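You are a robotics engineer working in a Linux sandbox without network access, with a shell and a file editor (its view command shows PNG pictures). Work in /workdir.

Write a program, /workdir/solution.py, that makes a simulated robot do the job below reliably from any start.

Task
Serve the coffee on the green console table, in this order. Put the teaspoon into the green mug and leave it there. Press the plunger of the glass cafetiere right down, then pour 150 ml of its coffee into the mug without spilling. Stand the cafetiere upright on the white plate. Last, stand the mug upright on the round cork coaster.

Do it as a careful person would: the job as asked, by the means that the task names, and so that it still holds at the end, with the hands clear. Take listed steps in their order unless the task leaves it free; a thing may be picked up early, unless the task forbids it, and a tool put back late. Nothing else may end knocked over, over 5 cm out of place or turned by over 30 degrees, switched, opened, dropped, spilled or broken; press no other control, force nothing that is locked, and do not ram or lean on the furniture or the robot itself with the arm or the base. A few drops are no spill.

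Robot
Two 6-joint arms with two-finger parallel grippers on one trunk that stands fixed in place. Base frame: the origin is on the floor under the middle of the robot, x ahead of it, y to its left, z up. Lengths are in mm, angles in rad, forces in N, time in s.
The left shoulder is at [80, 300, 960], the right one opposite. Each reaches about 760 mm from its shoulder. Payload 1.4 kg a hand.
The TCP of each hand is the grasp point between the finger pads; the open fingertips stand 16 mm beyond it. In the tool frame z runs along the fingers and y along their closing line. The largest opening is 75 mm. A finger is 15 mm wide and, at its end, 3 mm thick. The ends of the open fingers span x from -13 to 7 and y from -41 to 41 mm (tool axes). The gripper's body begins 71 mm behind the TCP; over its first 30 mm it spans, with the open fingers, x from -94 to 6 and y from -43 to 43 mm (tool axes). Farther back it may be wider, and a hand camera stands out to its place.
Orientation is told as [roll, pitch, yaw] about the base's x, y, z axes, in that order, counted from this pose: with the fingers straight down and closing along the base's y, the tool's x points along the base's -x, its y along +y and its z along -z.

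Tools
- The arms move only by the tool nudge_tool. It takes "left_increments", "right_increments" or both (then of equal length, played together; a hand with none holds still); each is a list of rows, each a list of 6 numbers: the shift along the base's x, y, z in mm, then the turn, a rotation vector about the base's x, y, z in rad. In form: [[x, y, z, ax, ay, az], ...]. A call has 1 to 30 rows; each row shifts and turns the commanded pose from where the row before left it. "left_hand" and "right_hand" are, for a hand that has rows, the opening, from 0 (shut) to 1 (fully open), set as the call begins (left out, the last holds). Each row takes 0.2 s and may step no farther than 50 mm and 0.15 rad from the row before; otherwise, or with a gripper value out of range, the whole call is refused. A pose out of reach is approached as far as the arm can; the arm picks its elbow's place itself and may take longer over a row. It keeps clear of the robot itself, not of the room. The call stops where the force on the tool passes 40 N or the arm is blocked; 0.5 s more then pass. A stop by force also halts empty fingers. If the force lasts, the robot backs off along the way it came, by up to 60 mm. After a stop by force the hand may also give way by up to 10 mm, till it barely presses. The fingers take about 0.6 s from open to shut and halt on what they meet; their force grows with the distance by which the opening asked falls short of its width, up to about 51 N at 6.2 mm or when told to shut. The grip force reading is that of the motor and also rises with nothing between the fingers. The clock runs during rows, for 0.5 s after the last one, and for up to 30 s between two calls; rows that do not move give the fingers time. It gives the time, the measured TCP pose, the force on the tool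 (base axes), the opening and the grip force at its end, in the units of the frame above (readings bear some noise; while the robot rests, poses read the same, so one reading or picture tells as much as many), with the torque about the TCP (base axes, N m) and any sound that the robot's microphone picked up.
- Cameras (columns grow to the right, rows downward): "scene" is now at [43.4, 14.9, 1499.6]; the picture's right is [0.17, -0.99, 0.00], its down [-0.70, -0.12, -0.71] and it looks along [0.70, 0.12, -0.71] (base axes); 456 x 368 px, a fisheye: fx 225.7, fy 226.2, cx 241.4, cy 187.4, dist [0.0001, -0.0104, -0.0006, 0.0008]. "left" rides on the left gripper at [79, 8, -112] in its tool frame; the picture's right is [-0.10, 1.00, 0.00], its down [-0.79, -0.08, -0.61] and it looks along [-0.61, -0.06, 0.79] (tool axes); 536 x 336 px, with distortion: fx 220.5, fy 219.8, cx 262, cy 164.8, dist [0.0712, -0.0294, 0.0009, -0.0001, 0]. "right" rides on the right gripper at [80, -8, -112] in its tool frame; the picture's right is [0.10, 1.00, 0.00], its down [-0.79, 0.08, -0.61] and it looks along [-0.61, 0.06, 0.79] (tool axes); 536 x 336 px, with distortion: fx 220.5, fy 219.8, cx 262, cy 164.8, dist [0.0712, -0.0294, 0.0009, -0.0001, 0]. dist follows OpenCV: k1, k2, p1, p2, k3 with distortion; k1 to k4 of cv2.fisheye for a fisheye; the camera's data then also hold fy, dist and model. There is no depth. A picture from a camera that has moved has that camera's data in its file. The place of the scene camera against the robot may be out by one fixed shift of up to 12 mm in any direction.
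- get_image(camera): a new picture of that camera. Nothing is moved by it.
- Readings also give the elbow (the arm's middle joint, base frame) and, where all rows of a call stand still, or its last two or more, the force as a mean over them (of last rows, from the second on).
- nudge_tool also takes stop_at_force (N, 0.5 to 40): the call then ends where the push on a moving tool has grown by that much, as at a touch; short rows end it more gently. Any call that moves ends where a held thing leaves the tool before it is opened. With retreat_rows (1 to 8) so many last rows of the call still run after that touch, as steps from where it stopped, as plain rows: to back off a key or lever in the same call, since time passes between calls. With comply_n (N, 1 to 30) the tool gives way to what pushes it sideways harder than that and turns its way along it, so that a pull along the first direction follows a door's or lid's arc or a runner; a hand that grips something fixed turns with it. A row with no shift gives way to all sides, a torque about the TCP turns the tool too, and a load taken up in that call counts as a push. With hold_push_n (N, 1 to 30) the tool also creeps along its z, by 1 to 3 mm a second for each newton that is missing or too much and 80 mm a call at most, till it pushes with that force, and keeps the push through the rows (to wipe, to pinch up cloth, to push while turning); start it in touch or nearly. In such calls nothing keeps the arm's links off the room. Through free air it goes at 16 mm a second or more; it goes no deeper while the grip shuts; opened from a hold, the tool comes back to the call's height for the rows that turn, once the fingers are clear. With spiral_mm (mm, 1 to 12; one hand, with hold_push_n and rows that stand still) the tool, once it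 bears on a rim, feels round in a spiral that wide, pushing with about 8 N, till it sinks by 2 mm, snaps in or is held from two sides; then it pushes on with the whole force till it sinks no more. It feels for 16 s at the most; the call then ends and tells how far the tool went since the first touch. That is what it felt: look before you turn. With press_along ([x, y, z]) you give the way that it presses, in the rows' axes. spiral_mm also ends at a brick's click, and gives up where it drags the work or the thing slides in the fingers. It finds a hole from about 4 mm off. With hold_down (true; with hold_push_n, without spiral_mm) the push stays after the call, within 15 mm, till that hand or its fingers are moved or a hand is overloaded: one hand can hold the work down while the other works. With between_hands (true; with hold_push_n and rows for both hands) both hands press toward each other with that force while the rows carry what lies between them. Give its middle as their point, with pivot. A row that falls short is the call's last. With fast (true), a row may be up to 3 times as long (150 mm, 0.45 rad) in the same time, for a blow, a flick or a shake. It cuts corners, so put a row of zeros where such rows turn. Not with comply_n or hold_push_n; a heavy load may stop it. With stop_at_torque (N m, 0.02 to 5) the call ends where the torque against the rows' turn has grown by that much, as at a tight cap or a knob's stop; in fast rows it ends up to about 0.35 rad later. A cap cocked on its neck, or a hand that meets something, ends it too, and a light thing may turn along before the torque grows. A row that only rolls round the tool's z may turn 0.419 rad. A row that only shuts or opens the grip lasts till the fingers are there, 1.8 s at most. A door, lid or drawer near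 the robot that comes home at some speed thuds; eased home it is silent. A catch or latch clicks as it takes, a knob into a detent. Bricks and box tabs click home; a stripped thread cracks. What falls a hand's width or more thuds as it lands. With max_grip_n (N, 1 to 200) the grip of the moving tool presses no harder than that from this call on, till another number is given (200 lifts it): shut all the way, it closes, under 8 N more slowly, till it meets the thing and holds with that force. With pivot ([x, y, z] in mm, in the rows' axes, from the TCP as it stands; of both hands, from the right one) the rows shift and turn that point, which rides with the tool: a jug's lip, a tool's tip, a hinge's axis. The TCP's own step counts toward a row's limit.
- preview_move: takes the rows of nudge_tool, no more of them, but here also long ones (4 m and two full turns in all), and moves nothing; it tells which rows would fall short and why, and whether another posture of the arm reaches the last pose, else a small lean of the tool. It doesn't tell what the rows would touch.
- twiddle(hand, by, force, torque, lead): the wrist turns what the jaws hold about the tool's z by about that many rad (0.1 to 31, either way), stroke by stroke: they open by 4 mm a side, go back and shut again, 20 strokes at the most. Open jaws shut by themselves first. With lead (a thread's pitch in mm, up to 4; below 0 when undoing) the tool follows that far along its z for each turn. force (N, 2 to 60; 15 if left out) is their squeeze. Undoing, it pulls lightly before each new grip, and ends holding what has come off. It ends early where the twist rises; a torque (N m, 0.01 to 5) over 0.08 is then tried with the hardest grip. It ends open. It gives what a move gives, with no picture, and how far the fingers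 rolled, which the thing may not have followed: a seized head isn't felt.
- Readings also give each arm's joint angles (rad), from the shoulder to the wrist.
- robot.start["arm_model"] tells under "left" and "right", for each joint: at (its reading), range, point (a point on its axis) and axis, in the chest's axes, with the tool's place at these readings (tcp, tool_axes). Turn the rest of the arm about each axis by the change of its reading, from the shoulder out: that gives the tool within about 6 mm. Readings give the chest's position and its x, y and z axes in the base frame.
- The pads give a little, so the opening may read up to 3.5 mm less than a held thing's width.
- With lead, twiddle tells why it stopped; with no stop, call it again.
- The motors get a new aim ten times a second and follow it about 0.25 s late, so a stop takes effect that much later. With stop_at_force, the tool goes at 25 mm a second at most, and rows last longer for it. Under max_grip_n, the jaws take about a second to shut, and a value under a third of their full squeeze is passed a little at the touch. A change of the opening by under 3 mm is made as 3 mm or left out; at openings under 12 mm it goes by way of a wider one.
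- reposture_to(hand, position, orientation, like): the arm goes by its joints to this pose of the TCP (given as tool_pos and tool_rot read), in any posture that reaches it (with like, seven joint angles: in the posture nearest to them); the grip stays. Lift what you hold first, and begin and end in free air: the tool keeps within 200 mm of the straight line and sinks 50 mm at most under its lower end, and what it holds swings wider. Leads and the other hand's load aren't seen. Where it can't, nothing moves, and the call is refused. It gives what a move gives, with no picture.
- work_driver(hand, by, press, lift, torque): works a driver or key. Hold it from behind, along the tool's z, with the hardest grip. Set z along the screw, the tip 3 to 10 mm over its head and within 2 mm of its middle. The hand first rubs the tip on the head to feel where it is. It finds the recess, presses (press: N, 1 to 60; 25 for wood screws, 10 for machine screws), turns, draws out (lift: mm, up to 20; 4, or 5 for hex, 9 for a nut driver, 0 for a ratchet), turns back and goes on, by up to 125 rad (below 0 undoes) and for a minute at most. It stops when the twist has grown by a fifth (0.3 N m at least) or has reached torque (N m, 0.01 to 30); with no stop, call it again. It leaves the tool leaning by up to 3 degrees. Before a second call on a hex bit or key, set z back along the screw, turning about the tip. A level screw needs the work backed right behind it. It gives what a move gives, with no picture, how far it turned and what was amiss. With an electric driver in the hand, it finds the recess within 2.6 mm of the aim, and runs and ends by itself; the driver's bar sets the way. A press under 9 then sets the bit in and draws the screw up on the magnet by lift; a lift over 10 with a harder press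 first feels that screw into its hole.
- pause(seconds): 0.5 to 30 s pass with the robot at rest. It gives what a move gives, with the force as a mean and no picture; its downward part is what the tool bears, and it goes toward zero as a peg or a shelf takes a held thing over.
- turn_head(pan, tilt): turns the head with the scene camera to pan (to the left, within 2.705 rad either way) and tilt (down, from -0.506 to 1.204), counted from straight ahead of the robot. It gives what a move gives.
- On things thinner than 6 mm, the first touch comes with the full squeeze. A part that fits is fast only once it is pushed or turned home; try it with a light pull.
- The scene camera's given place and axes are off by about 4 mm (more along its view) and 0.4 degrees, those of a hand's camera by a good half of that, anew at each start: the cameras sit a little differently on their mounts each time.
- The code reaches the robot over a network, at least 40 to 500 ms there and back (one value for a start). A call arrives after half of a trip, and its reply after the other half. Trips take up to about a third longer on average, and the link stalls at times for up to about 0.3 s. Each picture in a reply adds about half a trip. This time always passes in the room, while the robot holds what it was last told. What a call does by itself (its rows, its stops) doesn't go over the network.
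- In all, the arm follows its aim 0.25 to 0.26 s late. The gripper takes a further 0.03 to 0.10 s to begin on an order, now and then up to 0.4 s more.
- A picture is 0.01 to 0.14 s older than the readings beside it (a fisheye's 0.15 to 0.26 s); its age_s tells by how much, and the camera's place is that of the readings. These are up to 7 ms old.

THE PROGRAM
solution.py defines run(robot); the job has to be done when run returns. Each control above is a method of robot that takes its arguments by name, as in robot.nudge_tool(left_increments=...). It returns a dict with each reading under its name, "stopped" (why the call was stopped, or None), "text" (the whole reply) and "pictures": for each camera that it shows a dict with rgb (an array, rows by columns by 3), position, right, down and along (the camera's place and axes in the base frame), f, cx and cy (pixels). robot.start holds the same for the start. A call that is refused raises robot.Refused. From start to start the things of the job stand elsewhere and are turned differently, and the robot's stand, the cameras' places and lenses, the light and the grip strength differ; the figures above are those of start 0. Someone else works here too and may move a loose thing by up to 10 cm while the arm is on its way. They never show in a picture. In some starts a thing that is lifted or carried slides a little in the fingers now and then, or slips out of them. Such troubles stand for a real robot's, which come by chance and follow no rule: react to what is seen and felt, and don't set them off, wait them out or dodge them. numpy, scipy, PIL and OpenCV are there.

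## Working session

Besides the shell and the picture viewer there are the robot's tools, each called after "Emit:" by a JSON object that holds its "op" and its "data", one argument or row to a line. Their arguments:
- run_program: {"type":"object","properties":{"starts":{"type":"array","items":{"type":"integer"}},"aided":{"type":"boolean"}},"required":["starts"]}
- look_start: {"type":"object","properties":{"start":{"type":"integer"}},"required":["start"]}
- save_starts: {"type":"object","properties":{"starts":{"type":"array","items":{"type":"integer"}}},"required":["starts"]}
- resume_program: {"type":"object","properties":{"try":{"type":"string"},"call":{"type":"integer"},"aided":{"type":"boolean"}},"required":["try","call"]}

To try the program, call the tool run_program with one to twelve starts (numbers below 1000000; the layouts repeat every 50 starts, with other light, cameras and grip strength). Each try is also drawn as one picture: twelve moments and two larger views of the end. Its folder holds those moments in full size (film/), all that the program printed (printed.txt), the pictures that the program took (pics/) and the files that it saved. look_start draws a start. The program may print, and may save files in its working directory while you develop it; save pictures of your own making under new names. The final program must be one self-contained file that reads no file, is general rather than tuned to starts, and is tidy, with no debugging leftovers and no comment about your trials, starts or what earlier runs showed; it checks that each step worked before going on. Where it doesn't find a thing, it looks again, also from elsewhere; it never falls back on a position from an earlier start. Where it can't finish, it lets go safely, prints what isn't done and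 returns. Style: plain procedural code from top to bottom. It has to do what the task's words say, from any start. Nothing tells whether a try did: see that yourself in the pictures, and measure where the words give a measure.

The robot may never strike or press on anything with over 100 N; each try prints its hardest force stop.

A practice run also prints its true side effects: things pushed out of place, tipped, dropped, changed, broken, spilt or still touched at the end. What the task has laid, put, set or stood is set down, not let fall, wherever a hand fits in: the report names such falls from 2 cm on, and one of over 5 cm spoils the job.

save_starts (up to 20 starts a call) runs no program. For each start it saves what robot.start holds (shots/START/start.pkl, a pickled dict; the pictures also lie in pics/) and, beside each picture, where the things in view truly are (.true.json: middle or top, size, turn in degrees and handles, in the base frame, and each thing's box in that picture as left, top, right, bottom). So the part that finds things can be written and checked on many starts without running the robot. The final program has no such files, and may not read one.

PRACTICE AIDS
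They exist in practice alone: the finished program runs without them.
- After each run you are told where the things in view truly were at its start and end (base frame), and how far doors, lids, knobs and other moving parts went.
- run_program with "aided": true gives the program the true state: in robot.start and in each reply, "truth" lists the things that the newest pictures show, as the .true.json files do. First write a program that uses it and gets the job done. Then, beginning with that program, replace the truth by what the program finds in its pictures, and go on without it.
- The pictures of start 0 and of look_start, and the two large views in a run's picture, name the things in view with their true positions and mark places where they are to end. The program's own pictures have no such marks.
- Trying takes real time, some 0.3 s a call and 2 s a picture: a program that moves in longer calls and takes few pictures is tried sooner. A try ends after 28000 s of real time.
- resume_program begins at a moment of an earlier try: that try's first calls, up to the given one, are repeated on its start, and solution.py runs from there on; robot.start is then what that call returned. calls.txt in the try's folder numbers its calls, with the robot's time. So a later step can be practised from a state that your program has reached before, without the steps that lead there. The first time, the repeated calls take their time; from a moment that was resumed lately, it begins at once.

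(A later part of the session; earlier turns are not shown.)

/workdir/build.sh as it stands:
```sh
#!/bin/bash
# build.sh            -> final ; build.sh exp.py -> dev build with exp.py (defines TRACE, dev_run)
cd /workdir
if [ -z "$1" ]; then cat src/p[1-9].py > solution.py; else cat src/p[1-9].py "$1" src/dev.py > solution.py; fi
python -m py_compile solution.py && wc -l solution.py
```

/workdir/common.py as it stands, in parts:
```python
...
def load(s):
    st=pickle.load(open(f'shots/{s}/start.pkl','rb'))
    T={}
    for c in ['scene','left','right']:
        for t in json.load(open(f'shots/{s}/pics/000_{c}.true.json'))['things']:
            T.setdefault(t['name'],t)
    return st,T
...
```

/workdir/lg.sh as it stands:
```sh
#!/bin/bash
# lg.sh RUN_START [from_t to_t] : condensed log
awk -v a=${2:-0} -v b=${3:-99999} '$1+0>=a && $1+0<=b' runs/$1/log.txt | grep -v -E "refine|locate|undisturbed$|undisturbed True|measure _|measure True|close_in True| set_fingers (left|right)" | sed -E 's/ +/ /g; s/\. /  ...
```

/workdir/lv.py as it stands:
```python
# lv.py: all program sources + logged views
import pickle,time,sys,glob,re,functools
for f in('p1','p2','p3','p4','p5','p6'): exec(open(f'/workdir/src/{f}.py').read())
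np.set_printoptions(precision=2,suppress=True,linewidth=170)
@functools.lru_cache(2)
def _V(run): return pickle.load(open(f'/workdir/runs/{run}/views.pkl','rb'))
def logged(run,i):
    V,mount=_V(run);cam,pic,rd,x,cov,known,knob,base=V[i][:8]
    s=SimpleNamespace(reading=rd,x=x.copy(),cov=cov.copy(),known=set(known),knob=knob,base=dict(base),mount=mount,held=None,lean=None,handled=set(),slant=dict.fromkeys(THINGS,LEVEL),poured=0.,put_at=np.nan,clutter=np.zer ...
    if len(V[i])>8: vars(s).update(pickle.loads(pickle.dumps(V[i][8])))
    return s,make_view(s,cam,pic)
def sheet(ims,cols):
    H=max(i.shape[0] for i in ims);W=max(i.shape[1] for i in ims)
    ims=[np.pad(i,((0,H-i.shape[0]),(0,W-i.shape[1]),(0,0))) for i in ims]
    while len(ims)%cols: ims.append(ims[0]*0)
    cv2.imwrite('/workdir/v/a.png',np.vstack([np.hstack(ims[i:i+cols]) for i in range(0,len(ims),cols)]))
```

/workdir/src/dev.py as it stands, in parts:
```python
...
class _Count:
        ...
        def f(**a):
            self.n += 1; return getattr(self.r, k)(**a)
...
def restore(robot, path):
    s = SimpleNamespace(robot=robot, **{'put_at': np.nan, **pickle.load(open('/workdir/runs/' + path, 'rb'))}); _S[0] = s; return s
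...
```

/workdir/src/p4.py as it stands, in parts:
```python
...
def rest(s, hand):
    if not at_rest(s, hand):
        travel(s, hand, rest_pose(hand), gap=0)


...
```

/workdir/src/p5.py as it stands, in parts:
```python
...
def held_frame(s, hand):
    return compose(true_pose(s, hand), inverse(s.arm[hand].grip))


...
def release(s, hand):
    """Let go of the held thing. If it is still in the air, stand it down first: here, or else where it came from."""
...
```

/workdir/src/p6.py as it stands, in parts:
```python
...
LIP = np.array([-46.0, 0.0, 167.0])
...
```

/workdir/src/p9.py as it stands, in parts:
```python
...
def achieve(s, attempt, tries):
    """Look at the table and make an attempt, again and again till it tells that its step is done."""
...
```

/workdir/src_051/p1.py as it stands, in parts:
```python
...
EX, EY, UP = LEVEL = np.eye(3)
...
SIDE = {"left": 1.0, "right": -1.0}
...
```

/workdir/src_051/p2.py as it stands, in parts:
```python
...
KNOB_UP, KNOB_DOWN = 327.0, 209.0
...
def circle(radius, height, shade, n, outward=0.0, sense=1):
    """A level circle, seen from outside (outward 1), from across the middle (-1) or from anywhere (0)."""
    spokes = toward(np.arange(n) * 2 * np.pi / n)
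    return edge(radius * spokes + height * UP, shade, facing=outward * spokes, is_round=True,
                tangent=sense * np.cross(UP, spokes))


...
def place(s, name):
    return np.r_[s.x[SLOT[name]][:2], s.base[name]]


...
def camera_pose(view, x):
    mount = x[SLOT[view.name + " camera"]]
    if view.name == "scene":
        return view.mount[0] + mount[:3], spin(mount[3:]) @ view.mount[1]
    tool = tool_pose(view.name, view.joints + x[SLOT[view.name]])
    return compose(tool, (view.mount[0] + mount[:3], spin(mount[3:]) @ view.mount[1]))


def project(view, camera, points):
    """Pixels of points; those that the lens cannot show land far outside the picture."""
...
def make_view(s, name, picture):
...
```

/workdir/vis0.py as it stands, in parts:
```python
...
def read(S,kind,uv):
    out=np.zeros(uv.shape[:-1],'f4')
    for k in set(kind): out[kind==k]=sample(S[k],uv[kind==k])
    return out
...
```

```bash
cd /workdir && cat > src/x7.py <<'E'

TRACE = 'sits_firmly carry best_stance'
RUN, SNAP, VIEW = open('/workdir/resume.txt').read().split()
def dev_run(robot):
    s = restore(robot, RUN + '/snap_%s.pkl' % SNAP)
    V = pickle.load(open('/workdir/runs/%s/views.pkl' % RUN, 'rb'))[0][int(VIEW)]
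    s.reading, s.x, s.cov, s.known, s.knob, s.base = V[2:8]
    s.held, s.lean, s.arm, s.slant = V[8]['held'], V[8]['lean'], V[8]['arm'], V[8]['slant']
    s.arm['left'].view = None; s.arm['right'].view = make_view(s, 'right', V[1]); s.arm['right'].slid = True; s.regrips = 1
    release(s, 'right')
    for a, n in [(pour_coffee, 5), (pot_onto_plate, 4), (serve, 4)]:
        if not achieve(s, a, n): print('failed', a); break
    for h in SIDE: rest(s, h)
E
echo "053_start158 8 61" > resume.txt; ./build.sh src/x7.py
```

```text
2050 solution.py
```

Emit:
{"op": "resume_program", "data": {
  "try": "053_start158",
  "call": 151
}}

```text
start 158: the program ran to its end; ended at 498 s after 125 calls; force stops 0; side effects: spilled 398 ml or g; something was spilt; picture: runs/056_start158/film.png
truly, at the start (base frame, mm): teaspoon middle [432.0, 249.0, 919.0], turned 102.0 degrees; green mug middle [597.0, 184.0, 962.0], turned -21.0 degrees; cafetiere plunger middle [552.0, 0.0, 1115.0], slid to 0.2 (shut 0.0, open 118.0); cafetiere middle [553.0, 28.0, 996.0], turned 88.0 degrees; side plate middle [490.0, -263.0, 922.0], turned 79.0 degrees; coaster middle [460.0, 424.0, 915.0], turned -33.0 degrees; left console drawer middle [547.0, 226.0, 808.0], slid to 0.0 (shut 0.0, open 270.0); fork middle [598.0, 227.0, 798.0], turned -180.0 degrees; middle console drawer middle [547.0, -90.0, 808.0], slid to 0.0 (shut 0.0, open 270.0); right console drawer middle [547.0, -407.0, 808.0], slid to 0.0 (shut 0.0, open 270.0); colander middle [590.0, 245.0, 604.0], turned -145.0 degrees; cafetiere lid middle [552.0, 0.0, 1094.0], turned 88.0 degrees; mixing bowl middle [590.0, 245.0, 578.0], turned -180.0 degrees; blender dial middle [641.0, -518.0, 986.0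], turned to 0.0 degrees (shut 0.0, open 90.0)
truly, at the end (base frame, mm): teaspoon middle [417.0, 131.0, 976.0], turned -116.0 degrees; green mug middle [433.0, 128.0, 962.0], turned 12.0 degrees; cafetiere plunger middle [432.0, -8.0, 998.0], slid to 118.0 (shut 0.0, open 118.0); cafetiere middle [426.0, -35.0, 996.0], turned -103.0 degrees; side plate middle [490.0, -263.0, 922.0], turned 79.0 degrees; coaster middle [460.0, 424.0, 915.0], turned -33.0 degrees; blender dial middle [641.0, -518.0, 986.0], turned to 0.0 degrees (shut 0.0, open 90.0); right console drawer middle [547.0, -407.0, 808.0], slid to 0.0 (shut 0.0, open 270.0); left console drawer middle [547.0, 226.0, 808.0], slid to 0.0 (shut 0.0, open 270.0); grey cookbook middle [730.0, -390.0, 1054.0], turned -180.0 degrees; cafetiere lid middle [432.0, -8.0, 1094.0], turned -102.0 degrees; black cookbook middle [732.0, -350.0, 1058.0], turned -180.0 degrees; blender jug middle [710.0, -524.0, 1195.0], turned -168.0 degrees; blender rotor middle [738.0, -518.0, 1099.0], turned to -0.0 degrees (shut 0.0, open 360.0); red cookbook middle [734.0, -310.0, 1051.0], turned -180.0 degrees
truly, parts that move: cafetiere plunger slides from 0 (shut) to 118 (open) mm: 0.2 at the start, 0.2 to 118 on the way, 118 at the end; left console drawer slides from 0 (shut) to 270 (open) mm: 0 at the start, 0 to 0 on the way, 0 at the end; middle console drawer slides from 0 (shut) to 270 (open) mm: 0 at the start, 0 to 0 on the way, 0 at the end; right console drawer slides from 0 (shut) to 270 (open) mm: 0 at the start, 0 to 0 on the way, 0 at the end; blender dial turns from 0 (shut) to 90 (open) degrees: 0 at the start, 0 to 0 on the way, 0 at the end; blender rotor turns from 0 (shut) to 360 (open) degrees: -0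 at the start, -0 to -0 on the way, -0 at the end
failed <function _trace.<locals>.g at 0x7f86873c87c0>
```

```bash
cd /workdir && cat runs/056_start158/printed.txt; W=190 ./lg.sh 056_start158 | head -120
```

```text
failed <function _trace.<locals>.g at 0x7f86873c87c0>
 329.4 release right
 329.4 set_down right [452 -2.6 -2.2]
 332.2  r 10 <[405 -86 1006] h-36 p18 r0> err [2.6 3.7 8.1] [2.7 -1.8 -0.3] lag 7 F [-0.9,-1.9,0.5] gap 12.2 55.9 w0.0 
 332.2 let_go right 41.00 [10.3 -0 -96.5]
 333.0  r 1 <[405 -86 1006] h-36 p18 r0> err [1.1 0 5.3] [1 -1.6 -0.2] lag 10 F [0.4,1.3,1.0] gap 12.2 55.8 w0.0 
 334.4 -> set_fingers 41.00
 336.4  r 7 <[328 -29 1026] h-24 p18 r0> err [1.2 -1.9 5.7] [0.6 -0.3 -0.3] lag 4 F [1.1,4.8,0.8] gap 41.0 0.1 w0.0 
 336.4 travel left <[310 410 1100] h-25 p38 r0> gap=0
 340.7  l 18 <[310 410 1100] h-25 p38 r-0> err [-2.1 -0.5 -1.4] [0 0.4 0] lag 2 F [0.7,-1.8,-1.4] gap 0.0 41.3 w0.0 
 340.7 travel right <[310 -410 1100] h25 p38 r-0> gap=0
 350.1  r 40 <[310 -410 1100] h25 p38 r0> err [2.7 -1.8 0] [-0.9 0.1 -0.6] lag 3 F [1.7,0.1,-0.3] gap 0.0 31.8 w0.0 
 350.1 pic 0 scene
 350.1 pic 1 left
 350.1 pic 2 right
 350.1 best_stance _ pot _
 350.1 -> best_stance (86.10,[463 -15 -2.1],912.00,_)
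 350.1 AT coaster [455.7 433.8 -2.1] mug [432.3 113.5 17.4] plate [491.6 -256.6 -1.3] pot [463.5 -15.4 -118.4] knob 209.0 lean 60 ml 0
 350.1 SNAP 1 calls 10
 350.1 pour_coffee
 350.1 place_mug
 350.1 -> place_mug True
 350.1 take_pot
 350.1 close_in right pot <[95 11 72] h90 p18 r-0> _ 41.00
 350.1 travel right <[344 -59 1004] h-28 p18 r-0> 41.00
 365.3  r 38 <[344 -59 1004] h-28 p18 r0> err [1.4 2.2 2.4] [1 -0.1 -0.3] lag 3 F [0.8,-3.6,0.8] gap 41.0 0.1 w0.0 
 365.3 pic 3 scene
 365.3 pic 4 left
 365.3 pic 5 right
 368.3  r 4 <[393 -87 988] h-26 p18 r-0> err [1.2 -1.3 -0.3] [-0.2 0.6 -0.6] lag 1 F [1.4,5.0,1.1] gap 41.0 0.1 w0.0 
 368.3 pic 6 scene
 368.3 pic 7 left
 368.3 pic 8 right
 370.5  r 1 <[393 -87 988] h-26 p18 r-0> err [0 -1 -0.5] [-0.2 0.3 -0.3] lag 3 F [1.5,0.2,-0.6] gap 41.0 0.0 w0.0 
 372.3  r 6 <[435 -106 984] h-25 p18 r-0> err [-1.2 0.1 -0.3] [-0 0.2 0.2] lag 5 F [-2.7,-0.2,1.0] gap 41.0 0.1 w0.0 
 374.0 -> set_fingers 11.00
 374.0 pic 9 right
 374.0 -> take_pot True
 374.0 peep -0.35 _
 374.0 travel left <[395 149 1190] h-51 p36 r-90> 0
 378.7  l 18 <[395 149 1190] h-51 p36 r-90> err [-0.2 -1 0.3] [0.1 0 0] lag 4 F [-3.0,0.3,-1.5] gap 0.0 41.9 w0.0 
 378.7 pic 10 left
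 378.7 part mug [-0.2 0.1 0.8] 0.61
 378.7 LEAN 75
 378.7 ML 0 tilt 1.4
 378.7 -> peep True
 383.9  r 19 <[396 -92 1010] h-34 p18 r2> err [-1 -0.4 -2.5] [0.5 0.9 -0.3] lag 56 F [-1.8,-2.7,-8.5] gap 11.0 56.0 w8.7 
 383.9 sits_firmly right
 383.9 pic 11 right
 383.9 LIKE 0.69 [-7 -3]
 383.9 -> sits_firmly True
 383.9 fill_mug -1.48
 386.6  r 10 <[458 -71 1089] h-8 p13 r-44> err [0.5 -0.5 -3] [0.1 -0 0.3] lag 63 F [-0.9,0.4,-9.2] gap 11.4 56.5 w8.7 
 386.6 pour_on -1.48 0.79
 386.6 pic 12 left
 386.6 part mug [-0.6 0.6 1.4] 0.63
 386.6 ML 0 tilt 44.9
 386.6 part knob [12.1 3.5 15.2] 0.43
 386.6 part knob [8.6 1.5 14.6] 0.35
 388.3  r 4 <[454 -71 1084] h-8 p13 r-46> err [0.6 1.1 1.9] [0.2 -0.2 0.1] lag 57 F [0.0,-0.5,-6.9] gap 11.4 56.1 w8.7 
 388.3 pic 13 left
 388.3 part mug [-0.5 0.5 1.3] 0.62
 388.3 ML 0 tilt 46.1
 388.3 part knob [7.6 3.8 13.6] 0.41
 388.3 part knob [8.5 2.7 12.1] 0.43
 390.1  r 4 <[450 -72 1081] h-8 p13 r-47> err [0.8 1.8 -2.3] [-0 0.1 0.4] lag 59 F [2.3,1.5,-7.7] gap 11.4 55.8 w8.7 
 390.1 pic 14 left
 390.1 part mug [-0.7 0.5 1.4] 0.63
 390.1 ML 0 tilt 47.6
 390.1 part knob [6.3 5.1 1.6] 0.35
 390.1 part knob [4.3 5.3 2.2] 0.34
 391.8  r 4 <[447 -74 1083] h-9 p12 r-48> err [1.6 2 -5.2] [-0.2 0.4 0.1] lag 61 F [-0.4,-0.7,-10.2] gap 11.4 56.2 w8.7 
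 391.8 pic 15 left
 391.8 part mug [-0.7 0.5 1.4] 0.64
 391.8 ML 0 tilt 49.1
 391.8 part knob [5.6 0.2 1.7] 0.38
 391.8 part knob [3.5 1.1 3.1] 0.37
 393.5  r 4 <[447 -73 1086] h-9 p12 r-50> err [0.5 1.3 -6.8] [-0.4 0.6 0.3] lag 62 F [-0.8,0.1,-9.7] gap 11.4 55.9 w8.7 
 393.5 pic 16 left
 393.5 part mug [-0.7 0.6 1.4] 0.63
 393.5 ML 0 tilt 50.5
 393.5 part knob [6.1 -1.3 3.3] 0.36
 393.5 part knob [3.9 -0.4 4.7] 0.36
 395.2  r 4 <[445 -72 1087] h-9 p12 r-51> err [0.6 1.1 -4.4] [-0.4 0.4 0.3] lag 59 F [-1.6,-1.2,-9.5] gap 11.4 55.8 w8.7 
 395.2 pic 17 left
 395.2 part mug [-0.6 0.6 1.3] 0.61
 395.2 ML 0 tilt 51.9
 395.2 part knob [5.1 -2.2 2] 0.35
 395.2 part knob [2.8 -1.3 3.5] 0.34
 396.9  r 4 <[445 -71 1090] h-9 p11 r-52> err [0.3 0.9 -1.9] [-0 0 0.1] lag 56 F [-2.9,-4.4,-10.5] gap 11.4 56.4 w8.7 
 396.9 pic 18 left
 396.9 part mug [-0.5 0.5 1.4] 0.63
 396.9 ML 0 tilt 52.8
 396.9 part knob [4.7 -2.7 2.4] 0.38
 396.9 part knob [2.6 -1.8 3.7] 0.37
 398.5  r 4 <[445 -70 1093] h-10 p11 r-53> err [0 0 -1.6] [-0 -0.1 0.2] lag 55 F [-3.0,-2.3,-9.0] gap 11.4 55.7 w8.7 
 398.5 pic 19 left
 398.5 part mug [-0.6 0.6 1.4] 0.61
 398.5 ML 0 tilt 54.1
 398.5 part knob [5.7 -3.4 3.2] 0.38
 398.5 part knob [3.2 -2.3 4.7] 0.37
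 400.2  r 4 <[444 -68 1093] h-10 p11 r-55> err [0.1 -1.4 -1.5] [-0.1 -0.1 0] lag 54 F [-2.6,-4.4,-9.2] gap 11.4 55.7 w8.7 
 400.2 pic 20 left
 400.2 part mug [-0.5 0.6 1.4] 0.62
 400.2 ML 0 tilt 55.5
 400.2 part knob [4.3 -4.2 2.8] 0.38
 400.2 part knob [2.3 -3.2 4.1] 0.37
 401.9  r 4 <[443 -67 1096] h-10 p10 r-56> err [0.3 -1 0.6] [0.3 -0.4 0.3] lag 51 F [-3.2,-5.1,-10.1] gap 11.4 56.4 w8.7 
 401.9 pic 21 left
 401.9 part mug [-0.7 0.7 1.8] 0.64
 401.9 ML 0 tilt 56.4
 401.9 part knob [6.1 -3.7 3.2] 0.39
 401.9 part knob [3.4 -2.6 5] 0.39
 403.7  r 4 <[442 -65 1096] h-10 p10 r-57> err [1.6 -0.8 4] [0.8 -1.1 -0.1] lag 50 F [0.8,1.5,-6.6] gap 11.4 56.1 w8.7 
 403.7 pic 22 left
 403.7 part mug [-0.7 0.7 1.9] 0.66
 403.7 ML 0 tilt 57.3
 403.7 part knob [3.2 -4.7 1.8] 0.39
 403.7 part knob [1.3 -3.6 2.9] 0.38
 405.4  r 4 <[442 -64 1099] h-10 p10 r-59> err [1.5 -0.5 2.5] [1 -1.1 0.1] lag 51 F [-1.7,-3.2,-9.2] gap 11.2 55.4 w8.7 
 405.4 pic 23 left
```

View /workdir/runs/056_start158/film.png

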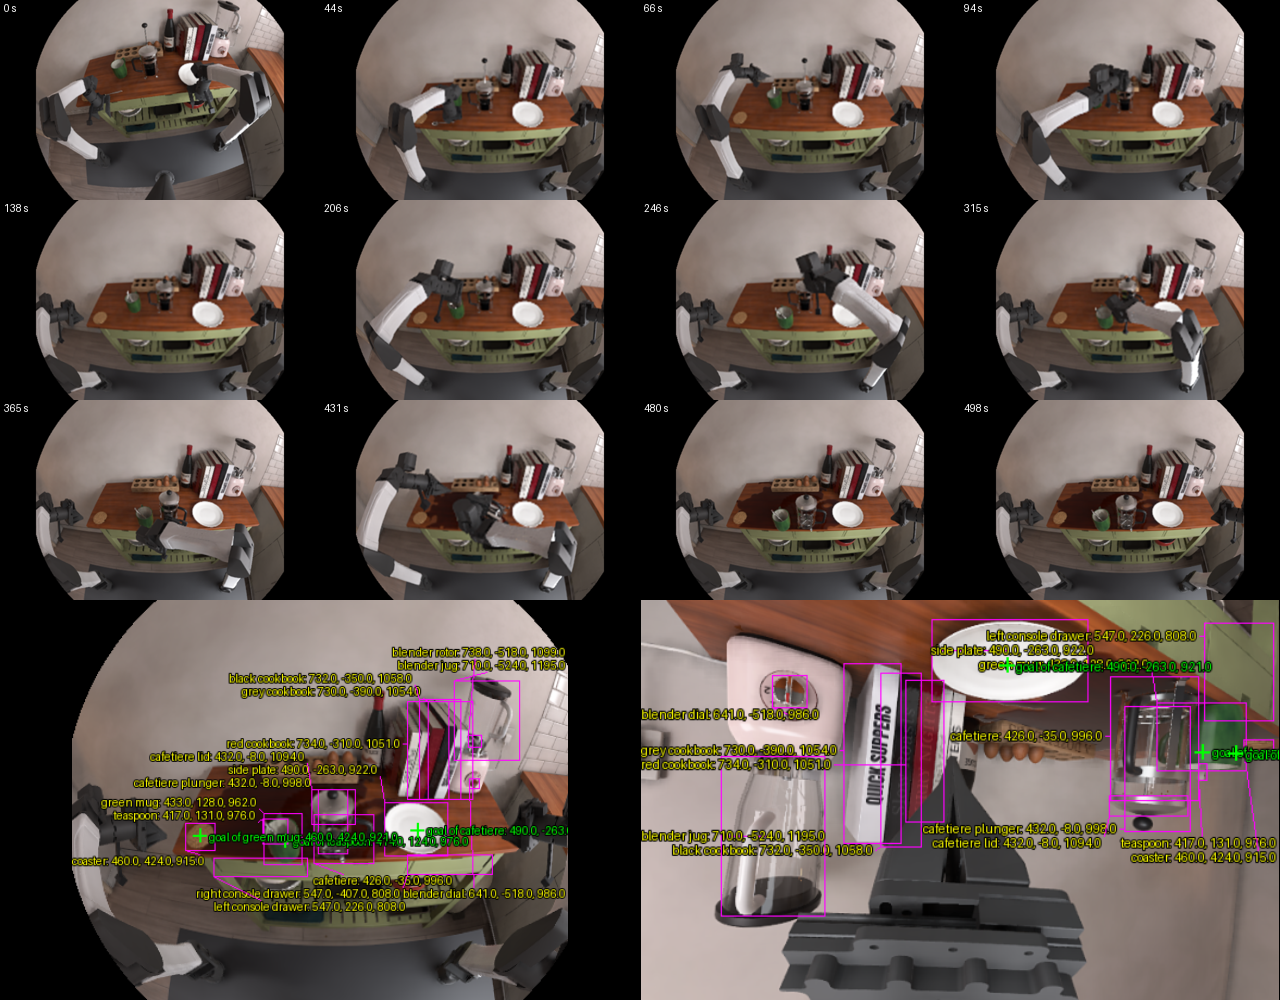

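```bash
cd /workdir && export OMP_NUM_THREADS=1 && cat vw.py; cat pl.sh; ./pl.sh 056_start158 | cut -c1-200 | head -60; python vw.py 056_start158 0.8 3 9 11 10 12 14 18 22 26 30
```

```text
# vw.py RUN scale cols idx[:names]... : draw logged views (estimate as before the refine; with + after refine)
exec(open('/workdir/dv.py').read())
def logged(run,i):
    V,mount=pickle.load(open(f'/workdir/runs/{run}/views.pkl','rb'))
    cam,pic,rd,x,cov,known,knob,base=V[i][:8]
    s=SimpleNamespace(reading=rd,x=x.copy(),cov=cov.copy(),known=set(known),knob=knob,base=dict(base),mount=mount,held=None,lean=None,handled=set(),poured=0.,clutter=np.zeros((0,5)))
    if len(V[i])>8: vars(s).update(V[i][8])
    return s,make_view(s,cam,pic)
def sheet(ims,cols):
    H=max(i.shape[0] for i in ims);W=max(i.shape[1] for i in ims)
    ims=[np.pad(i,((0,H-i.shape[0]),(0,W-i.shape[1]),(0,0))) for i in ims]
    while len(ims)%cols: ims.append(ims[0]*0)
    cv2.imwrite('/workdir/v/a.png',np.vstack([np.hstack(ims[i:i+cols]) for i in range(0,len(ims),cols)]))
if __name__=='__main__':
    run,sc,cols=sys.argv[1],float(sys.argv[2]),int(sys.argv[3]);ims=[]
    for a in sys.argv[4:]:
        r=run
        if '/' in a: r,a=a.split('/')
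        s,v=logged(r,int(a.strip('+-')))
        if '+' in a: refine(s,v,sorted(s.known))
        im=draw(s,v,[] if '-' in a else sorted(s.known),sc);cv2.putText(im,r[-7:]+' '+a,(4,16),0,.5,(0,255,255),1);ims.append(im)
    sheet(ims,cols)
#!/bin/bash
# pl.sh RUN : the cafetiere's part of the log
W=${W:-170} ./lg.sh $1 | grep -E "> take_pot|set_down|stopped|LIKE|> sits| r [0-9]+ .*w[5-9]|> fill_mug|pour_on|knob \[| ML " | grep -v " r 4 " | awk '/pour_on -/{p=1;c=0} /-> pour_on/{p=0} {c++; if(!p||c<5) print}' | head -${N:-50}
 329.4 set_down right [452 -2.6 -2.2]
 374.0 -> take_pot True
 378.7 ML 0 tilt 1.4
 383.9  r 19 <[396 -92 1010] h-34 p18 r2> err [-1 -0.4 -2.5] [0.5 0.9 -0.3] lag 56 F [-1.8,-2.7,-8.5] gap 11.0 56.0 w8.7 
 383.9 LIKE 0.69 [-7 -3]
 383.9 -> sits_firmly True
 386.6  r 10 <[458 -71 1089] h-8 p13 r-44> err [0.5 -0.5 -3] [0.1 -0 0.3] lag 63 F [-0.9,0.4,-9.2] gap 11.4 56.5 w8.7 
 386.6 pour_on -1.48 0.79
 386.6 ML 0 tilt 44.9
 386.6 part knob [12.1 3.5 15.2] 0.43
 386.6 part knob [8.6 1.5 14.6] 0.35
 449.7 -> pour_on 1.62
 454.1 -> fill_mug 1.38
 458.3 set_down right [444.9 -12.8 -2.2]
```

View /workdir/v/a.png

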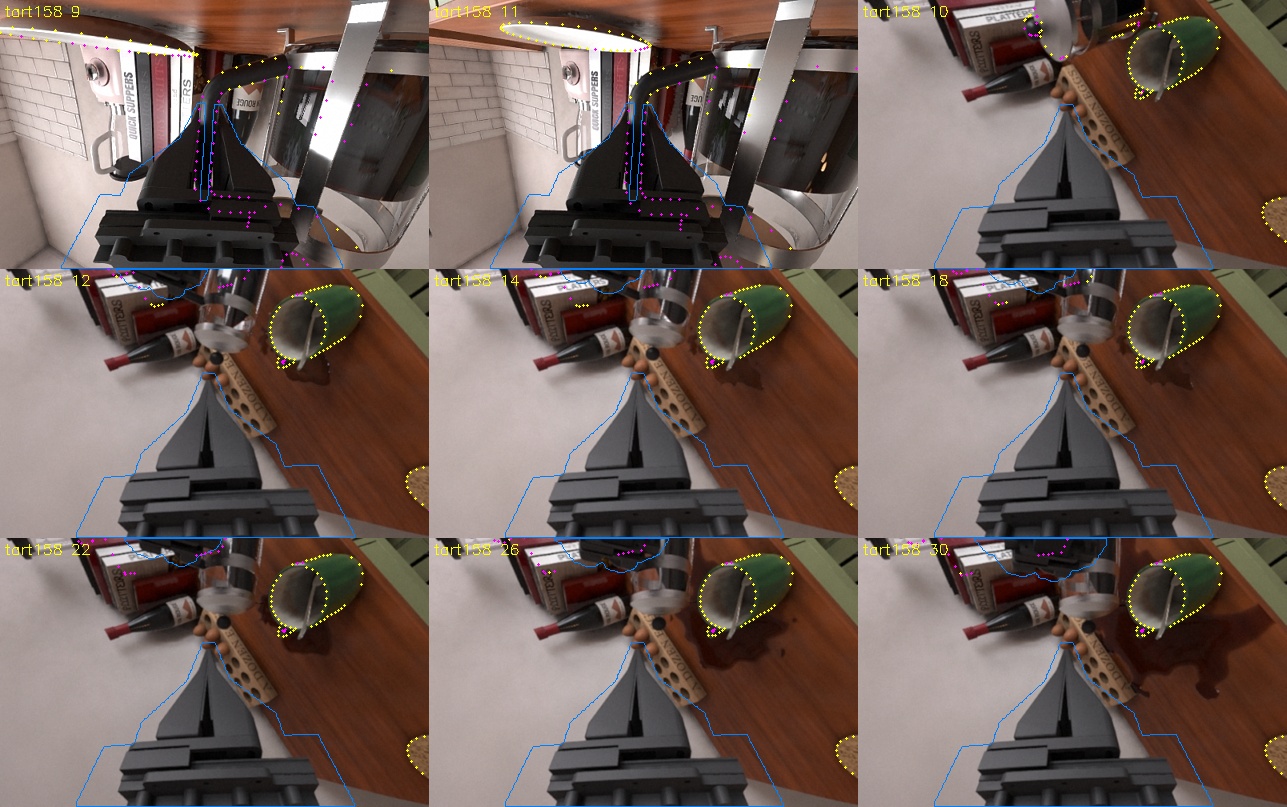

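```bash
cd /workdir && export OMP_NUM_THREADS=1 && grep -n -A3 "pour_on -" runs/055_start158/log.txt | head -8; cat src/p2.py
```

```text
372: 297.8     pour_on -1.48 0.79
373- 297.8       pic 56 left
374- 297.8       part mug [-0.1  0.   0.8] 0.57
375- 297.8       ML 0 tilt 44.8


# ---------------------------------------------------------------- outlines of the things
# A thing's frame has its origin on the table; x points to the handle of the mug or the cafetiere, and along the
# spoon to the tip of its bowl. An outline is a table with a row for each edge point: place, tangent, the side from
# which it can be seen, distance from that place to the silhouette, the shade inside, and whether yaw leaves it alone.

GREEN, WHITE, CORK, STEEL, BLACK, DARK, WOOD, LIGHT = range(8)
KNOB_UP, KNOB_DOWN = 327.0, 209.0
BODY = {"mug": (43.0, 100.0), "pot": (47.0, 185.0)}     # radius and height of what hides other things
MUG_WALL = np.array([(40.5, 9), (42, 30), (42.3, 60), (43, 98)])
MUG_HANDLE = [(48, 86), (60, 85), (72, 78), (77, 62), (75, 45), (65, 32), (48, 28)]
POT_HANDLE = [(55, 137), (80, 138), (90, 134), (95, 122), (95, 55), (92, 45), (84, 39), (55, 30)]
SPOON_STEM = np.array([(-116, 1.5, 4.5), (-92, 2, 4.5), (-68, 6, 3.5), (-48, 11, 2.8), (-30, 13, 2.5)])


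def resample(points, n):
    points = np.array(points, float)
    along = np.r_[0, np.cumsum(length(np.diff(points, axis=0)))]
    return np.stack([np.interp(np.linspace(0, along[-1], n), along, column) for column in points.T], 1)


def upright(profile):
    """Points (x, z) of a profile as points of the plane y = 0."""
    return np.outer(profile[:, 0], EX) + np.outer(profile[:, 1], UP)


def edge(points, shade, radius=0.0, facing=0.0, is_round=False, tangent=None):
    """Outline rows for a curve that runs anticlockwise round its shade, as the viewer sees it."""
    rows = np.zeros((len(points), 12))
    rows[:, :3], rows[:, 6:9], rows[:, 9], rows[:, 10], rows[:, 11] = points, facing, radius, shade, is_round
    rows[:, 3:6] = unit(np.gradient(points, axis=0)) if tangent is None else tangent
    return rows


def tube(points, shade, radius, **kind):
    tangent = unit(np.gradient(points, axis=0))
    return np.vstack([edge(points, shade, radius, tangent=side * tangent, **kind) for side in (1, -1)])


def circle(radius, height, shade, n, outward=0.0, sense=1):
    """A level circle, seen from outside (outward 1), from across the middle (-1) or from anywhere (0)."""
    spokes = toward(np.arange(n) * 2 * np.pi / n)
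    return edge(radius * spokes + height * UP, shade, facing=outward * spokes, is_round=True,
                tangent=sense * np.cross(UP, spokes))


def knob_outline(height, n=8):
    angles = np.arange(n) * 2 * np.pi / n
    return np.vstack([edge(np.tile(height * UP, (n, 1)), BLACK, 12.0, is_round=True,
                           tangent=np.outer(np.cos(angles), UP) + np.outer(np.sin(angles), across))
                      for across in (EX, EY)])


def rim_outline(n):
    return np.vstack([circle(40.3, 99.7, GREEN, n, 1, -1), circle(40, 98, LIGHT, n, -1)])


def mug_outline():
    wall = resample(MUG_WALL, 10)
    return np.vstack([tube(wall[:, 1:] * UP, GREEN, wall[:, 0], is_round=True), circle(36.5, 1, GREEN, 16, 1),
                      rim_outline(32), tube(upright(resample(MUG_HANDLE, 12)), GREEN, 5.0)])


def pot_outline(knob):
    heights = np.outer([35, 44, 53, 62], UP)
    parts = [knob_outline(knob), circle(49, 178, STEEL, 16, -1), tube(upright(resample(POT_HANDLE, 22)), DARK, 5.7),
             tube(np.outer([168, 174, 180], UP), STEEL, 49.0, is_round=True), tube(heights, BLACK, 43.0, is_round=True)]
    for middle in np.arange(4) * np.pi / 2:         # the coffee shows between the four steel straps
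        spokes = toward(middle + np.linspace(-30, 30, 5) * DEG)
        parts.append(edge(47 * spokes + 29 * UP, BLACK, facing=spokes, is_round=True))
        for side in (-1, 1):
            spoke = toward(middle + side * 37.5 * DEG)
            parts.append(edge(48 * spoke + heights, BLACK, facing=spoke, tangent=side * UP))
    return np.vstack(parts)


def spoon_outline():
    stem = resample(SPOON_STEM, 12)
    bowl = toward(np.linspace(-145, 145, 13) * DEG) * [21, 14, 0] + 8 * UP
    end = edge(np.array([(-118, 2, 1.5), (-118, 0, 1.5), (-118, -2, 1.5)]), STEEL)
    return np.vstack([tube(upright(stem), STEEL, stem[:, 2]), edge(bowl, STEEL, is_round=True), end])


def outline(s, name):
    if name == "pot":
        return pot_outline(s.knob)
    return {"mug": mug_outline, "spoon": spoon_outline, "plate": lambda: circle(99, 19, WHITE, 40),
            "coaster": lambda: circle(50, 3, CORK, 28)}[name]()


def behind_cylinder(points, eye, radius, height):
    """Whether an upright cylinder at the origin stands between points and the eye."""
    ray = eye - points
    t = np.clip(-np.sum(points[..., :2] * ray[..., :2], -1) / np.sum(ray[..., :2] ** 2, -1), 0, 1)
    nearest = points + t[..., None] * ray
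    depth = np.sqrt(np.maximum(radius ** 2 - np.sum(nearest[..., :2] ** 2, -1), 0))
    return (t > 0) & (depth > 0) & (nearest[..., 2] - depth * ray[..., 2] / length(ray[..., :2]) < height)


def silhouette(rows, eye, name):
    """Edge points of an outline as seen from the eye (in the thing's frame), their outward normals, and which show."""
    sight = eye - rows[:, :3]
    tangent, radius = rows[:, 3:6], rows[:, 9:10]
    square = sight - tangent * np.sum(sight * tangent, -1, keepdims=True)
    near = np.clip(radius / length(square)[..., None], 0, 0.95)
    normal = unit(np.cross(tangent, sight)) * np.sqrt(1 - near ** 2) + unit(square) * near
    points = rows[:, :3] + radius * normal
    shows = np.sum(unit(sight) * rows[:, 6:9], -1) >= 0.25 * length(rows[:, 6:9])
    if name in BODY:
        sticks_out = length(rows[:, :2]) > BODY[name][0] + 4
        shows &= ~(sticks_out & behind_cylinder(points, eye, *BODY[name]))
    return points, normal, shows


# ---------------------------------------------------------------- pictures
# One Kalman filter holds what is uncertain: the joints' offsets, the cameras' mounts and the places of the things.

SLOT = {"left": slice(0, 6), "right": slice(6, 12), "left camera": slice(12, 18), "right camera": slice(18, 24),
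        "scene camera": slice(24, 30), "mug": slice(30, 33), "pot": slice(33, 36), "spoon": slice(36, 39),
        "plate": slice(39, 42), "coaster": slice(42, 45)}
THINGS = ("mug", "pot", "plate", "coaster", "spoon")
SPREAD = np.r_[[2 * DEG] * 12, ([1.5] * 3 + [0.2 * DEG] * 3) * 2, [7.0] * 3, [0.3 * DEG] * 3,
               [6.0, 6.0, 8 * DEG] * 5]
DRIFT = np.r_[[0.2 * DEG] * 12, [0.0] * 12, [0.5] * 3, [0.0] * 3, [0.4, 0.4, 0.5 * DEG] * 5]     # from picture to picture
ENOUGH_SUPPORT = {"mug": 0.3, "pot": 0.17, "plate": 0.4, "coaster": 0.25, "spoon": 0.3}
ENOUGH_EVIDENCE = {"mug": 10.0, "pot": 12.0, "plate": 10.0, "coaster": 10.0, "spoon": 17.0}


def forget(s, name):
    """Make a part of the estimate as uncertain as it was at first."""
    s.cov[SLOT[name], :] = s.cov[:, SLOT[name]] = 0
    doubt(s, name, SPREAD[SLOT[name]])


def doubt(s, name, spread):
    """Add to the uncertainty of a part of the estimate."""
    s.cov = s.cov.copy()
    s.cov[SLOT[name], SLOT[name]] += np.diag(np.square(spread))


def place(s, name):
    return np.r_[s.x[SLOT[name]][:2], s.base[name]]


def yaw(s, name):
    return wrap(s.x[SLOT[name]][2])


def pose_at(s, name, spot):
    """A thing's frame at a spot (x, y, yaw), at the height and slant that it has."""
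    return np.r_[spot[:2], s.base[name]], s.slant[name] @ spin(UP * spot[2])


def thing_pose(s, name):
    return pose_at(s, name, s.x[SLOT[name]])


def true_joints(s, hand):
    return joints_for(hand, read_pose(s.reading, hand)) + s.x[SLOT[hand]]


def camera_as_read(picture):
    return np.array(picture["position"], float), np.array([picture[k] for k in ("right", "down", "along")], float).T


def camera_pose(view, x):
    mount = x[SLOT[view.name + " camera"]]
    if view.name == "scene":
        return view.mount[0] + mount[:3], spin(mount[3:]) @ view.mount[1]
    tool = tool_pose(view.name, view.joints + x[SLOT[view.name]])
    return compose(tool, (view.mount[0] + mount[:3], spin(mount[3:]) @ view.mount[1]))


def project(view, camera, points):
    """Pixels of points; those that the lens cannot show land far outside the picture."""
    x, y, z = np.moveaxis((points - camera[0]) @ camera[1], -1, 0)
    lens, k, r = view.picture, view.picture["dist"], np.hypot(x, y) + 1e-9
    angle = np.arctan2(r, z)
    if lens["model"] == "fisheye":
        scale = angle * np.polyval([k[3], k[2], k[1], k[0], 1], angle ** 2) / r
    else:
        t = np.tan(np.minimum(angle, 1.45))
        scale = t * np.polyval([k[4], k[1], k[0], 1], np.minimum(t * t, 2.4)) / r
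    return np.stack([lens["cx"] + lens["f"] * x * scale, lens["cy"] + lens["fy"] * y * scale], -1)


def shade_maps(rgb):
    """How much each pixel looks like each shade, after balancing the picture on its bright grey parts."""
    image = cv2.GaussianBlur(np.float32(rgb), (0, 0), 0.7)
    pixels = image[::4, ::4].reshape(-1, 3)
    grey = pixels[(pixels.max(1) < 1.6 * pixels.min(1)) & (pixels.max(1) < 245) & (pixels.min(1) > 70)]
    white = np.median(grey[grey[:, 1] >= np.median(grey[:, 1])], 0) if len(grey) > 200 else [162, 150, 142]
    r, g, b = np.moveaxis(image / np.float32(white), -1, 0)
    red, yellow, bright = (r - g) / (r + g + 0.07), (g - b) / (g + b + 0.07), np.maximum(r, g)
    green = ramp(yellow - red, 0.08, 0.36)
    return np.stack([green, ramp(b, 0.35, 1.2), ramp(g, 0.38, 0.58) * ramp(yellow, 0.04, 0.12) * ramp(red, 0.0, 0.06),
                     ramp(red, 0.23, 0.05) * ramp(bright, 0.1, 0.3) * (1 - green), ramp(bright, 0.7, 0.15) * (1 - green),
                     ramp(bright, 0.9, 0.3) * ramp(red, 0.25, 0.08) * (1 - green), ramp(red, 0.12, 0.19),
                     np.log(bright + 0.03)])


def robot_mask(s, view):
    """The pixels that the robot itself covers."""
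    camera, mask = camera_pose(view, s.x), np.zeros(view.picture["rgb"].shape[:2], np.uint8)
    ring = toward(np.arange(10) * np.pi / 5)
    for hand in SIDE:
        gap, shapes = s.reading[hand + "_finger_gap"], []
        if hand == view.name:
            shapes.append(np.array(list(product((8, -94), (-45, 45), (-70, -100)))))
            finger = np.array([(7, 0, 16), (7, 3, 16), (-5, 3, 16), (7, 7, -8), (7, 0, -70), (7, 12, -30),
                               (-60, 0, -40), (-60, 14, -40), (7, 12, -70)]) + gap / 2 * EY
            root = np.array([(7, 12, -30), (7, 32, -58), (7, 32, -72), (7, 0, -72), (-50, 20, -50)]) + gap / 2 * EY
            shapes += [part * [1, side, 1] for part in (finger, root) for side in (-1, 1)]
            outlines = [project(view, view.mount, shape) for shape in shapes]
        else:
            balls = arm_balls(hand, true_joints(s, hand), gap)
            outlines = []
            for ball in balls[unit(balls[:, :3] - camera[0]) @ camera[1][:, 2] > 0.3]:
                sight = unit(ball[:3] - camera[0])
                across = unit(np.cross(sight, camera[1][:, 0]))
                outlines.append(project(view, camera, ball[:3] + (ball[3] + 6) * ring @ [across, np.cross(sight, across), sight]))
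        for points in outlines:
            cv2.fillConvexPoly(mask, cv2.convexHull(np.int32(np.round(points))), 1)
    return cv2.dilate(mask, np.ones((7, 7), np.uint8)) > 0


def make_view(s, name, picture):
    view = SimpleNamespace(name=name, picture=picture, mount=camera_as_read(picture), shades=shade_maps(picture["rgb"]))
    if name != "scene":
        view.joints = joints_for(name, compose(view.mount, inverse(s.mount[name])))
        view.mount = s.mount[name]
    view.shades[:, robot_mask(s, view)] = np.nan
    return view


def sample(view, shade, pixels):
    """Shade values at pixels; NaN outside the picture and on the robot."""
    where = np.broadcast_arrays(shade, pixels[..., 1], pixels[..., 0])
    return map_coordinates(view.shades, where, order=1, cval=np.nan)


def hidden_by_others(s, name, points, eye):
    hidden = np.zeros(points.shape[:-1], bool)
    for other in BODY:
        if other != name and other in s.known:
            hidden |= behind_cylinder(points - place(s, other), eye - place(s, other), *BODY[other])
    return hidden


def contrasts(s, view, name, rows, spots):
    """For each spot (x, y, yaw) and outline row: the shade inside less that outside; NaN where it cannot be seen."""
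    camera = camera_pose(view, s.x)
    origin, angle = np.c_[spots[:, :2], np.full(len(spots), s.base[name])][:, None], spots[:, 2:]
    points, normal, shows = silhouette(rows, yawed((camera[0] - origin) @ s.slant[name], -angle), name)
    points, normal = origin + yawed(points, angle) @ s.slant[name].T, yawed(normal, angle) @ s.slant[name].T
    step = np.clip(length(points - camera[0]) / 160, 2.5, 5.0)[..., None]
    depth = np.where(rows[:, 9:10] > 0, np.minimum(step, rows[:, 9:10]), step)
    inside, outside = (sample(view, rows[:, 10], project(view, camera, points + d * normal)) for d in (-depth, step))
    return np.where(shows & ~hidden_by_others(s, name, points, camera[0]), inside - outside, np.nan)


def scores(s, views, name, rows, spots):
    """The evidence for a thing at each spot: edges that show count for it, edges that are missing against it."""
    parts = np.array_split(spots, 1 + len(spots) // 2000)
    return sum(np.concatenate([np.nansum(contrasts(s, view, name, rows, part) - 0.15, 1) for part in parts])
               for view in views)


def support(s, views, name, spot):
    """The mean contrast of a thing's outline at a spot; it is low as well where little of it can be seen."""
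    rows = outline(s, name)
    found = np.hstack([contrasts(s, view, name, rows, spot[None]) for view in views])
    return np.nansum(found) / max(np.isfinite(found).sum(), 0.25 * len(rows))


def search(s, views, name, middle, reach):
    """The best spot (x, y, yaw) for a thing within reach (along x and y) of a place."""
    rows = outline(s, name)
    xs, ys = (middle[i] + np.arange(-reach[i], reach[i] + 1, 5.0) for i in (0, 1))
    spots = np.array(list(product(xs, ys, [0.0])))
    if len(s.clutter):
        spots = spots[spots[:, 0] < np.maximum(np.interp(spots[:, 1], s.clutter[:, 1], s.clutter[:, 0]) - 45, xs[0] + 1)]
    spots = spots[np.argsort(-scores(s, views, name, rows[rows[:, 11] > 0][::2], spots))[:min(60, 10 + len(spots) // 25)]]
    if not rows[:, 11].all():
        spots = (spots[:, None] + np.outer(np.arange(-180, 180, 5) * DEG, UP)).reshape(-1, 3)
    best = spots[np.argmax(scores(s, views, name, rows, spots))]
    spots = best + np.array(list(product([-2.0, 0, 2], [-2.0, 0, 2], np.arange(-4, 5, 2) * DEG)))
    return spots[np.argmax(scores(s, views, name, rows, spots))]


def find_edges(view, shade, pixels, normal, reach):
    """How far along its normal each edge point finds the sharpest fall of its shade, and how sharp that is."""
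    offsets = np.arange(-reach - 2, reach + 2.01, 0.5)
    profile = sample(view, shade[:, None], pixels[:, None] + offsets[:, None] * normal[:, None])
    fall, offsets = np.nan_to_num(profile[:, :-6] - profile[:, 6:]), offsets[3:-3]
    best = np.argmax((fall * (1 - 0.3 * (offsets / (reach + 1)) ** 2))[:, 1:-1], 1) + 1
    before, peak, after = (fall[np.arange(len(best)), best + i] for i in (-1, 0, 1))
    between = np.clip((after - before) / np.maximum(2 * peak - before - after, 1e-3), -1, 1)
    return offsets[best] + 0.25 * between, np.clip(peak, 0, 1)


def expected_edges(s, view, outlines, layout, step):
    """Shades, pixels and normals of the outlines' edge points, the pixels' slopes along step, and whose they are.

    layout(step) gives the pose of the camera and the poses of the things; step counts in standard deviations.
    """
    (eye, _), poses = layout(step)
    tables = []
    for (name, rows), (origin, axes) in zip(outlines.items(), poses):
        points, normal, shows = silhouette(rows, (eye - origin) @ axes, name)
        shows &= ~hidden_by_others(s, name, origin + points @ axes.T, eye)
        tables.append(np.c_[points, points + 0.2 * normal, points + 0.2 * rows[:, 3:6], rows[:, 10]][shows])

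    def pixels_at(step, first=0):
        camera, poses = layout(step)
        return project(view, camera, np.vstack([origin + table[:, first:first + 3] @ axes.T
                                                for table, (origin, axes) in zip(tables, poses)]))

    pixels = pixels_at(step)
    normal = unit(pixels_at(step, 6) - pixels)[:, ::-1] * [1, -1]
    normal *= np.sign(np.sum((pixels_at(step, 3) - pixels) * normal, 1))[:, None]
    slopes = np.stack([(pixels_at(step + 0.01 * way) - pixels) * 100 for way in np.eye(len(step))], -1)
    owner = np.repeat(np.arange(len(tables)), [len(table) for table in tables])
    return np.vstack(tables)[:, 9], pixels, normal, slopes, owner


def rough_fit(view, shade, pixels, normal, slopes):
    """Search the ways in which the estimate moves the picture most; gives the best step, in standard deviations."""
    inside = np.isfinite(sample(view, shade, pixels))
    if inside.sum() < 10:
        return np.zeros(slopes.shape[-1])
    _, size, ways = np.linalg.svd(slopes[inside].reshape(-1, slopes.shape[-1]), full_matrices=False)
    size, ways, chance = size[:7] / np.sqrt(inside.sum()), ways[:7], np.random.default_rng(0)
    slopes, tries = slopes @ ways.T, int(np.clip(np.prod(np.maximum(size, 1)) * 8, 60, 4000))
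    steps = 1.3 * chance.normal(size=(tries, len(size)))
    for scatter in (5.0, 3.0, 2.0, 1.0, 0.0):
        moved = pixels + np.einsum("nij,kj->kni", slopes, steps)
        contrast = sample(view, shade, moved - 2.5 * normal) - sample(view, shade, moved + 2.5 * normal)
        best = steps[np.argsort(0.3 * length(steps) ** 2 - np.nansum(contrast, 1))[:tries // 40]]
        steps = np.vstack([best] + [best + chance.normal(size=best.shape) * np.minimum(0.7, 0.6 * scatter / size)
                                    for _ in range(24)])
    return best[0] @ ways


def fit(s, view, outlines, layout, n, swell=0.7):
    """The step of n numbers that lays the outlines on a picture, its covariance, and the mean strength of the edges.

    Besides, each outline as a whole may seem shifted by about a pixel, and swollen by so many pixels.
    """
    step = rough_fit(view, *expected_edges(s, view, outlines, layout, np.zeros(n))[:4])
    step = np.r_[step, np.zeros(3 * len(outlines))]
    for reach in (6, 4, 3, 2, 2):
        shade, pixels, normal, slopes, owner = expected_edges(s, view, outlines, layout, step[:n])
        miss, strength = find_edges(view, shade, pixels, normal, reach)
        slopes = np.einsum("ni,nij->nj", normal, slopes)
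        miss = miss + slopes @ step[:n]
        slack = np.c_[normal, np.ones(len(normal))] * [0.9, 0.9, swell]
        slopes = np.hstack([slopes] + [slack * (owner == i)[:, None] for i in range(len(outlines))])
        for _ in range(5):
            weight = 0.5 * strength ** 2 / (1 + ((miss - slopes @ step) / (0.4 * reach + 0.4)) ** 2) ** 2
            information = slopes.T @ (slopes * weight[:, None]) + np.eye(len(step))
            step = np.linalg.solve(information, slopes.T @ (weight * miss))
    return step[:n], np.linalg.inv(information)[:n, :n], strength.sum() / max(len(strength), 1)


def refine(s, view, names):
    """Update the estimate with what a picture shows of these things."""
    if not names:
        return
    drift = DRIFT.copy()
    for hand in SIDE:
        drift[SLOT[hand]] *= hand == view.name
    root = np.linalg.cholesky(s.cov + np.diag(drift ** 2 + 1e-12))

    def layout(step):
        x = s.x + root @ step
        return camera_pose(view, x), [pose_at(s, name, x[SLOT[name]]) for name in names]

    step, cov, _ = fit(s, view, {name: outline(s, name) for name in names}, layout, len(s.x))
    s.x, s.cov = s.x + root @ step, root @ cov @ root.T


def find_part(s, view, name, rows, pose, spread, swell=0.7):
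    """The shift (of about this spread) that lays a part of a thing in this pose on a picture, and its edges' strength."""
    camera = camera_pose(view, s.x)
    step, _, strength = fit(s, view, {name: rows}, lambda step: (camera, [shifted(pose, spread * step)]), 3, swell)
    return spread * step, strength
```

```bash
cd /workdir && export OMP_NUM_THREADS=1 && cat > t52.py <<'E'
exec(open('lv.py').read())
ims=[]
for a in sys.argv[1:]:
    run,i=a.split('/'); s,v=logged(run,int(i))
    cam=camera_pose(v,s.x); f=held_frame(s,'right'); K=3
    c=project(v,cam,place(s,'mug')+150*UP).astype(int); R=105
    im=cv2.copyMakeBorder(v.picture['rgb'][...,::-1],200,200,200,200,0)[c[1]+200-R:c[1]+200+70,c[0]+200-R:c[0]+200+R]
    im=cv2.resize(im,None,fx=K,fy=K,interpolation=cv2.INTER_CUBIC)
    P=np.vstack([circle(49,178,0,36)[:,:3],circle(47,29,0,24)[:,:3],[[0,0,KNOB_DOWN]],[LIP]])
    for p in project(v,cam,f[0]+P@f[1].T): cv2.circle(im,tuple(((p-c+R+.5)*K).astype(int)),2,(0,255,255),-1)
    cv2.putText(im,a[-15:],(4,16),0,.5,(0,255,255),1); ims.append(im)
sheet(ims,2)
E
python t52.py 055_start158/56 056_start158/12 055_start158/66 056_start158/26
```

```text
(no output)
```

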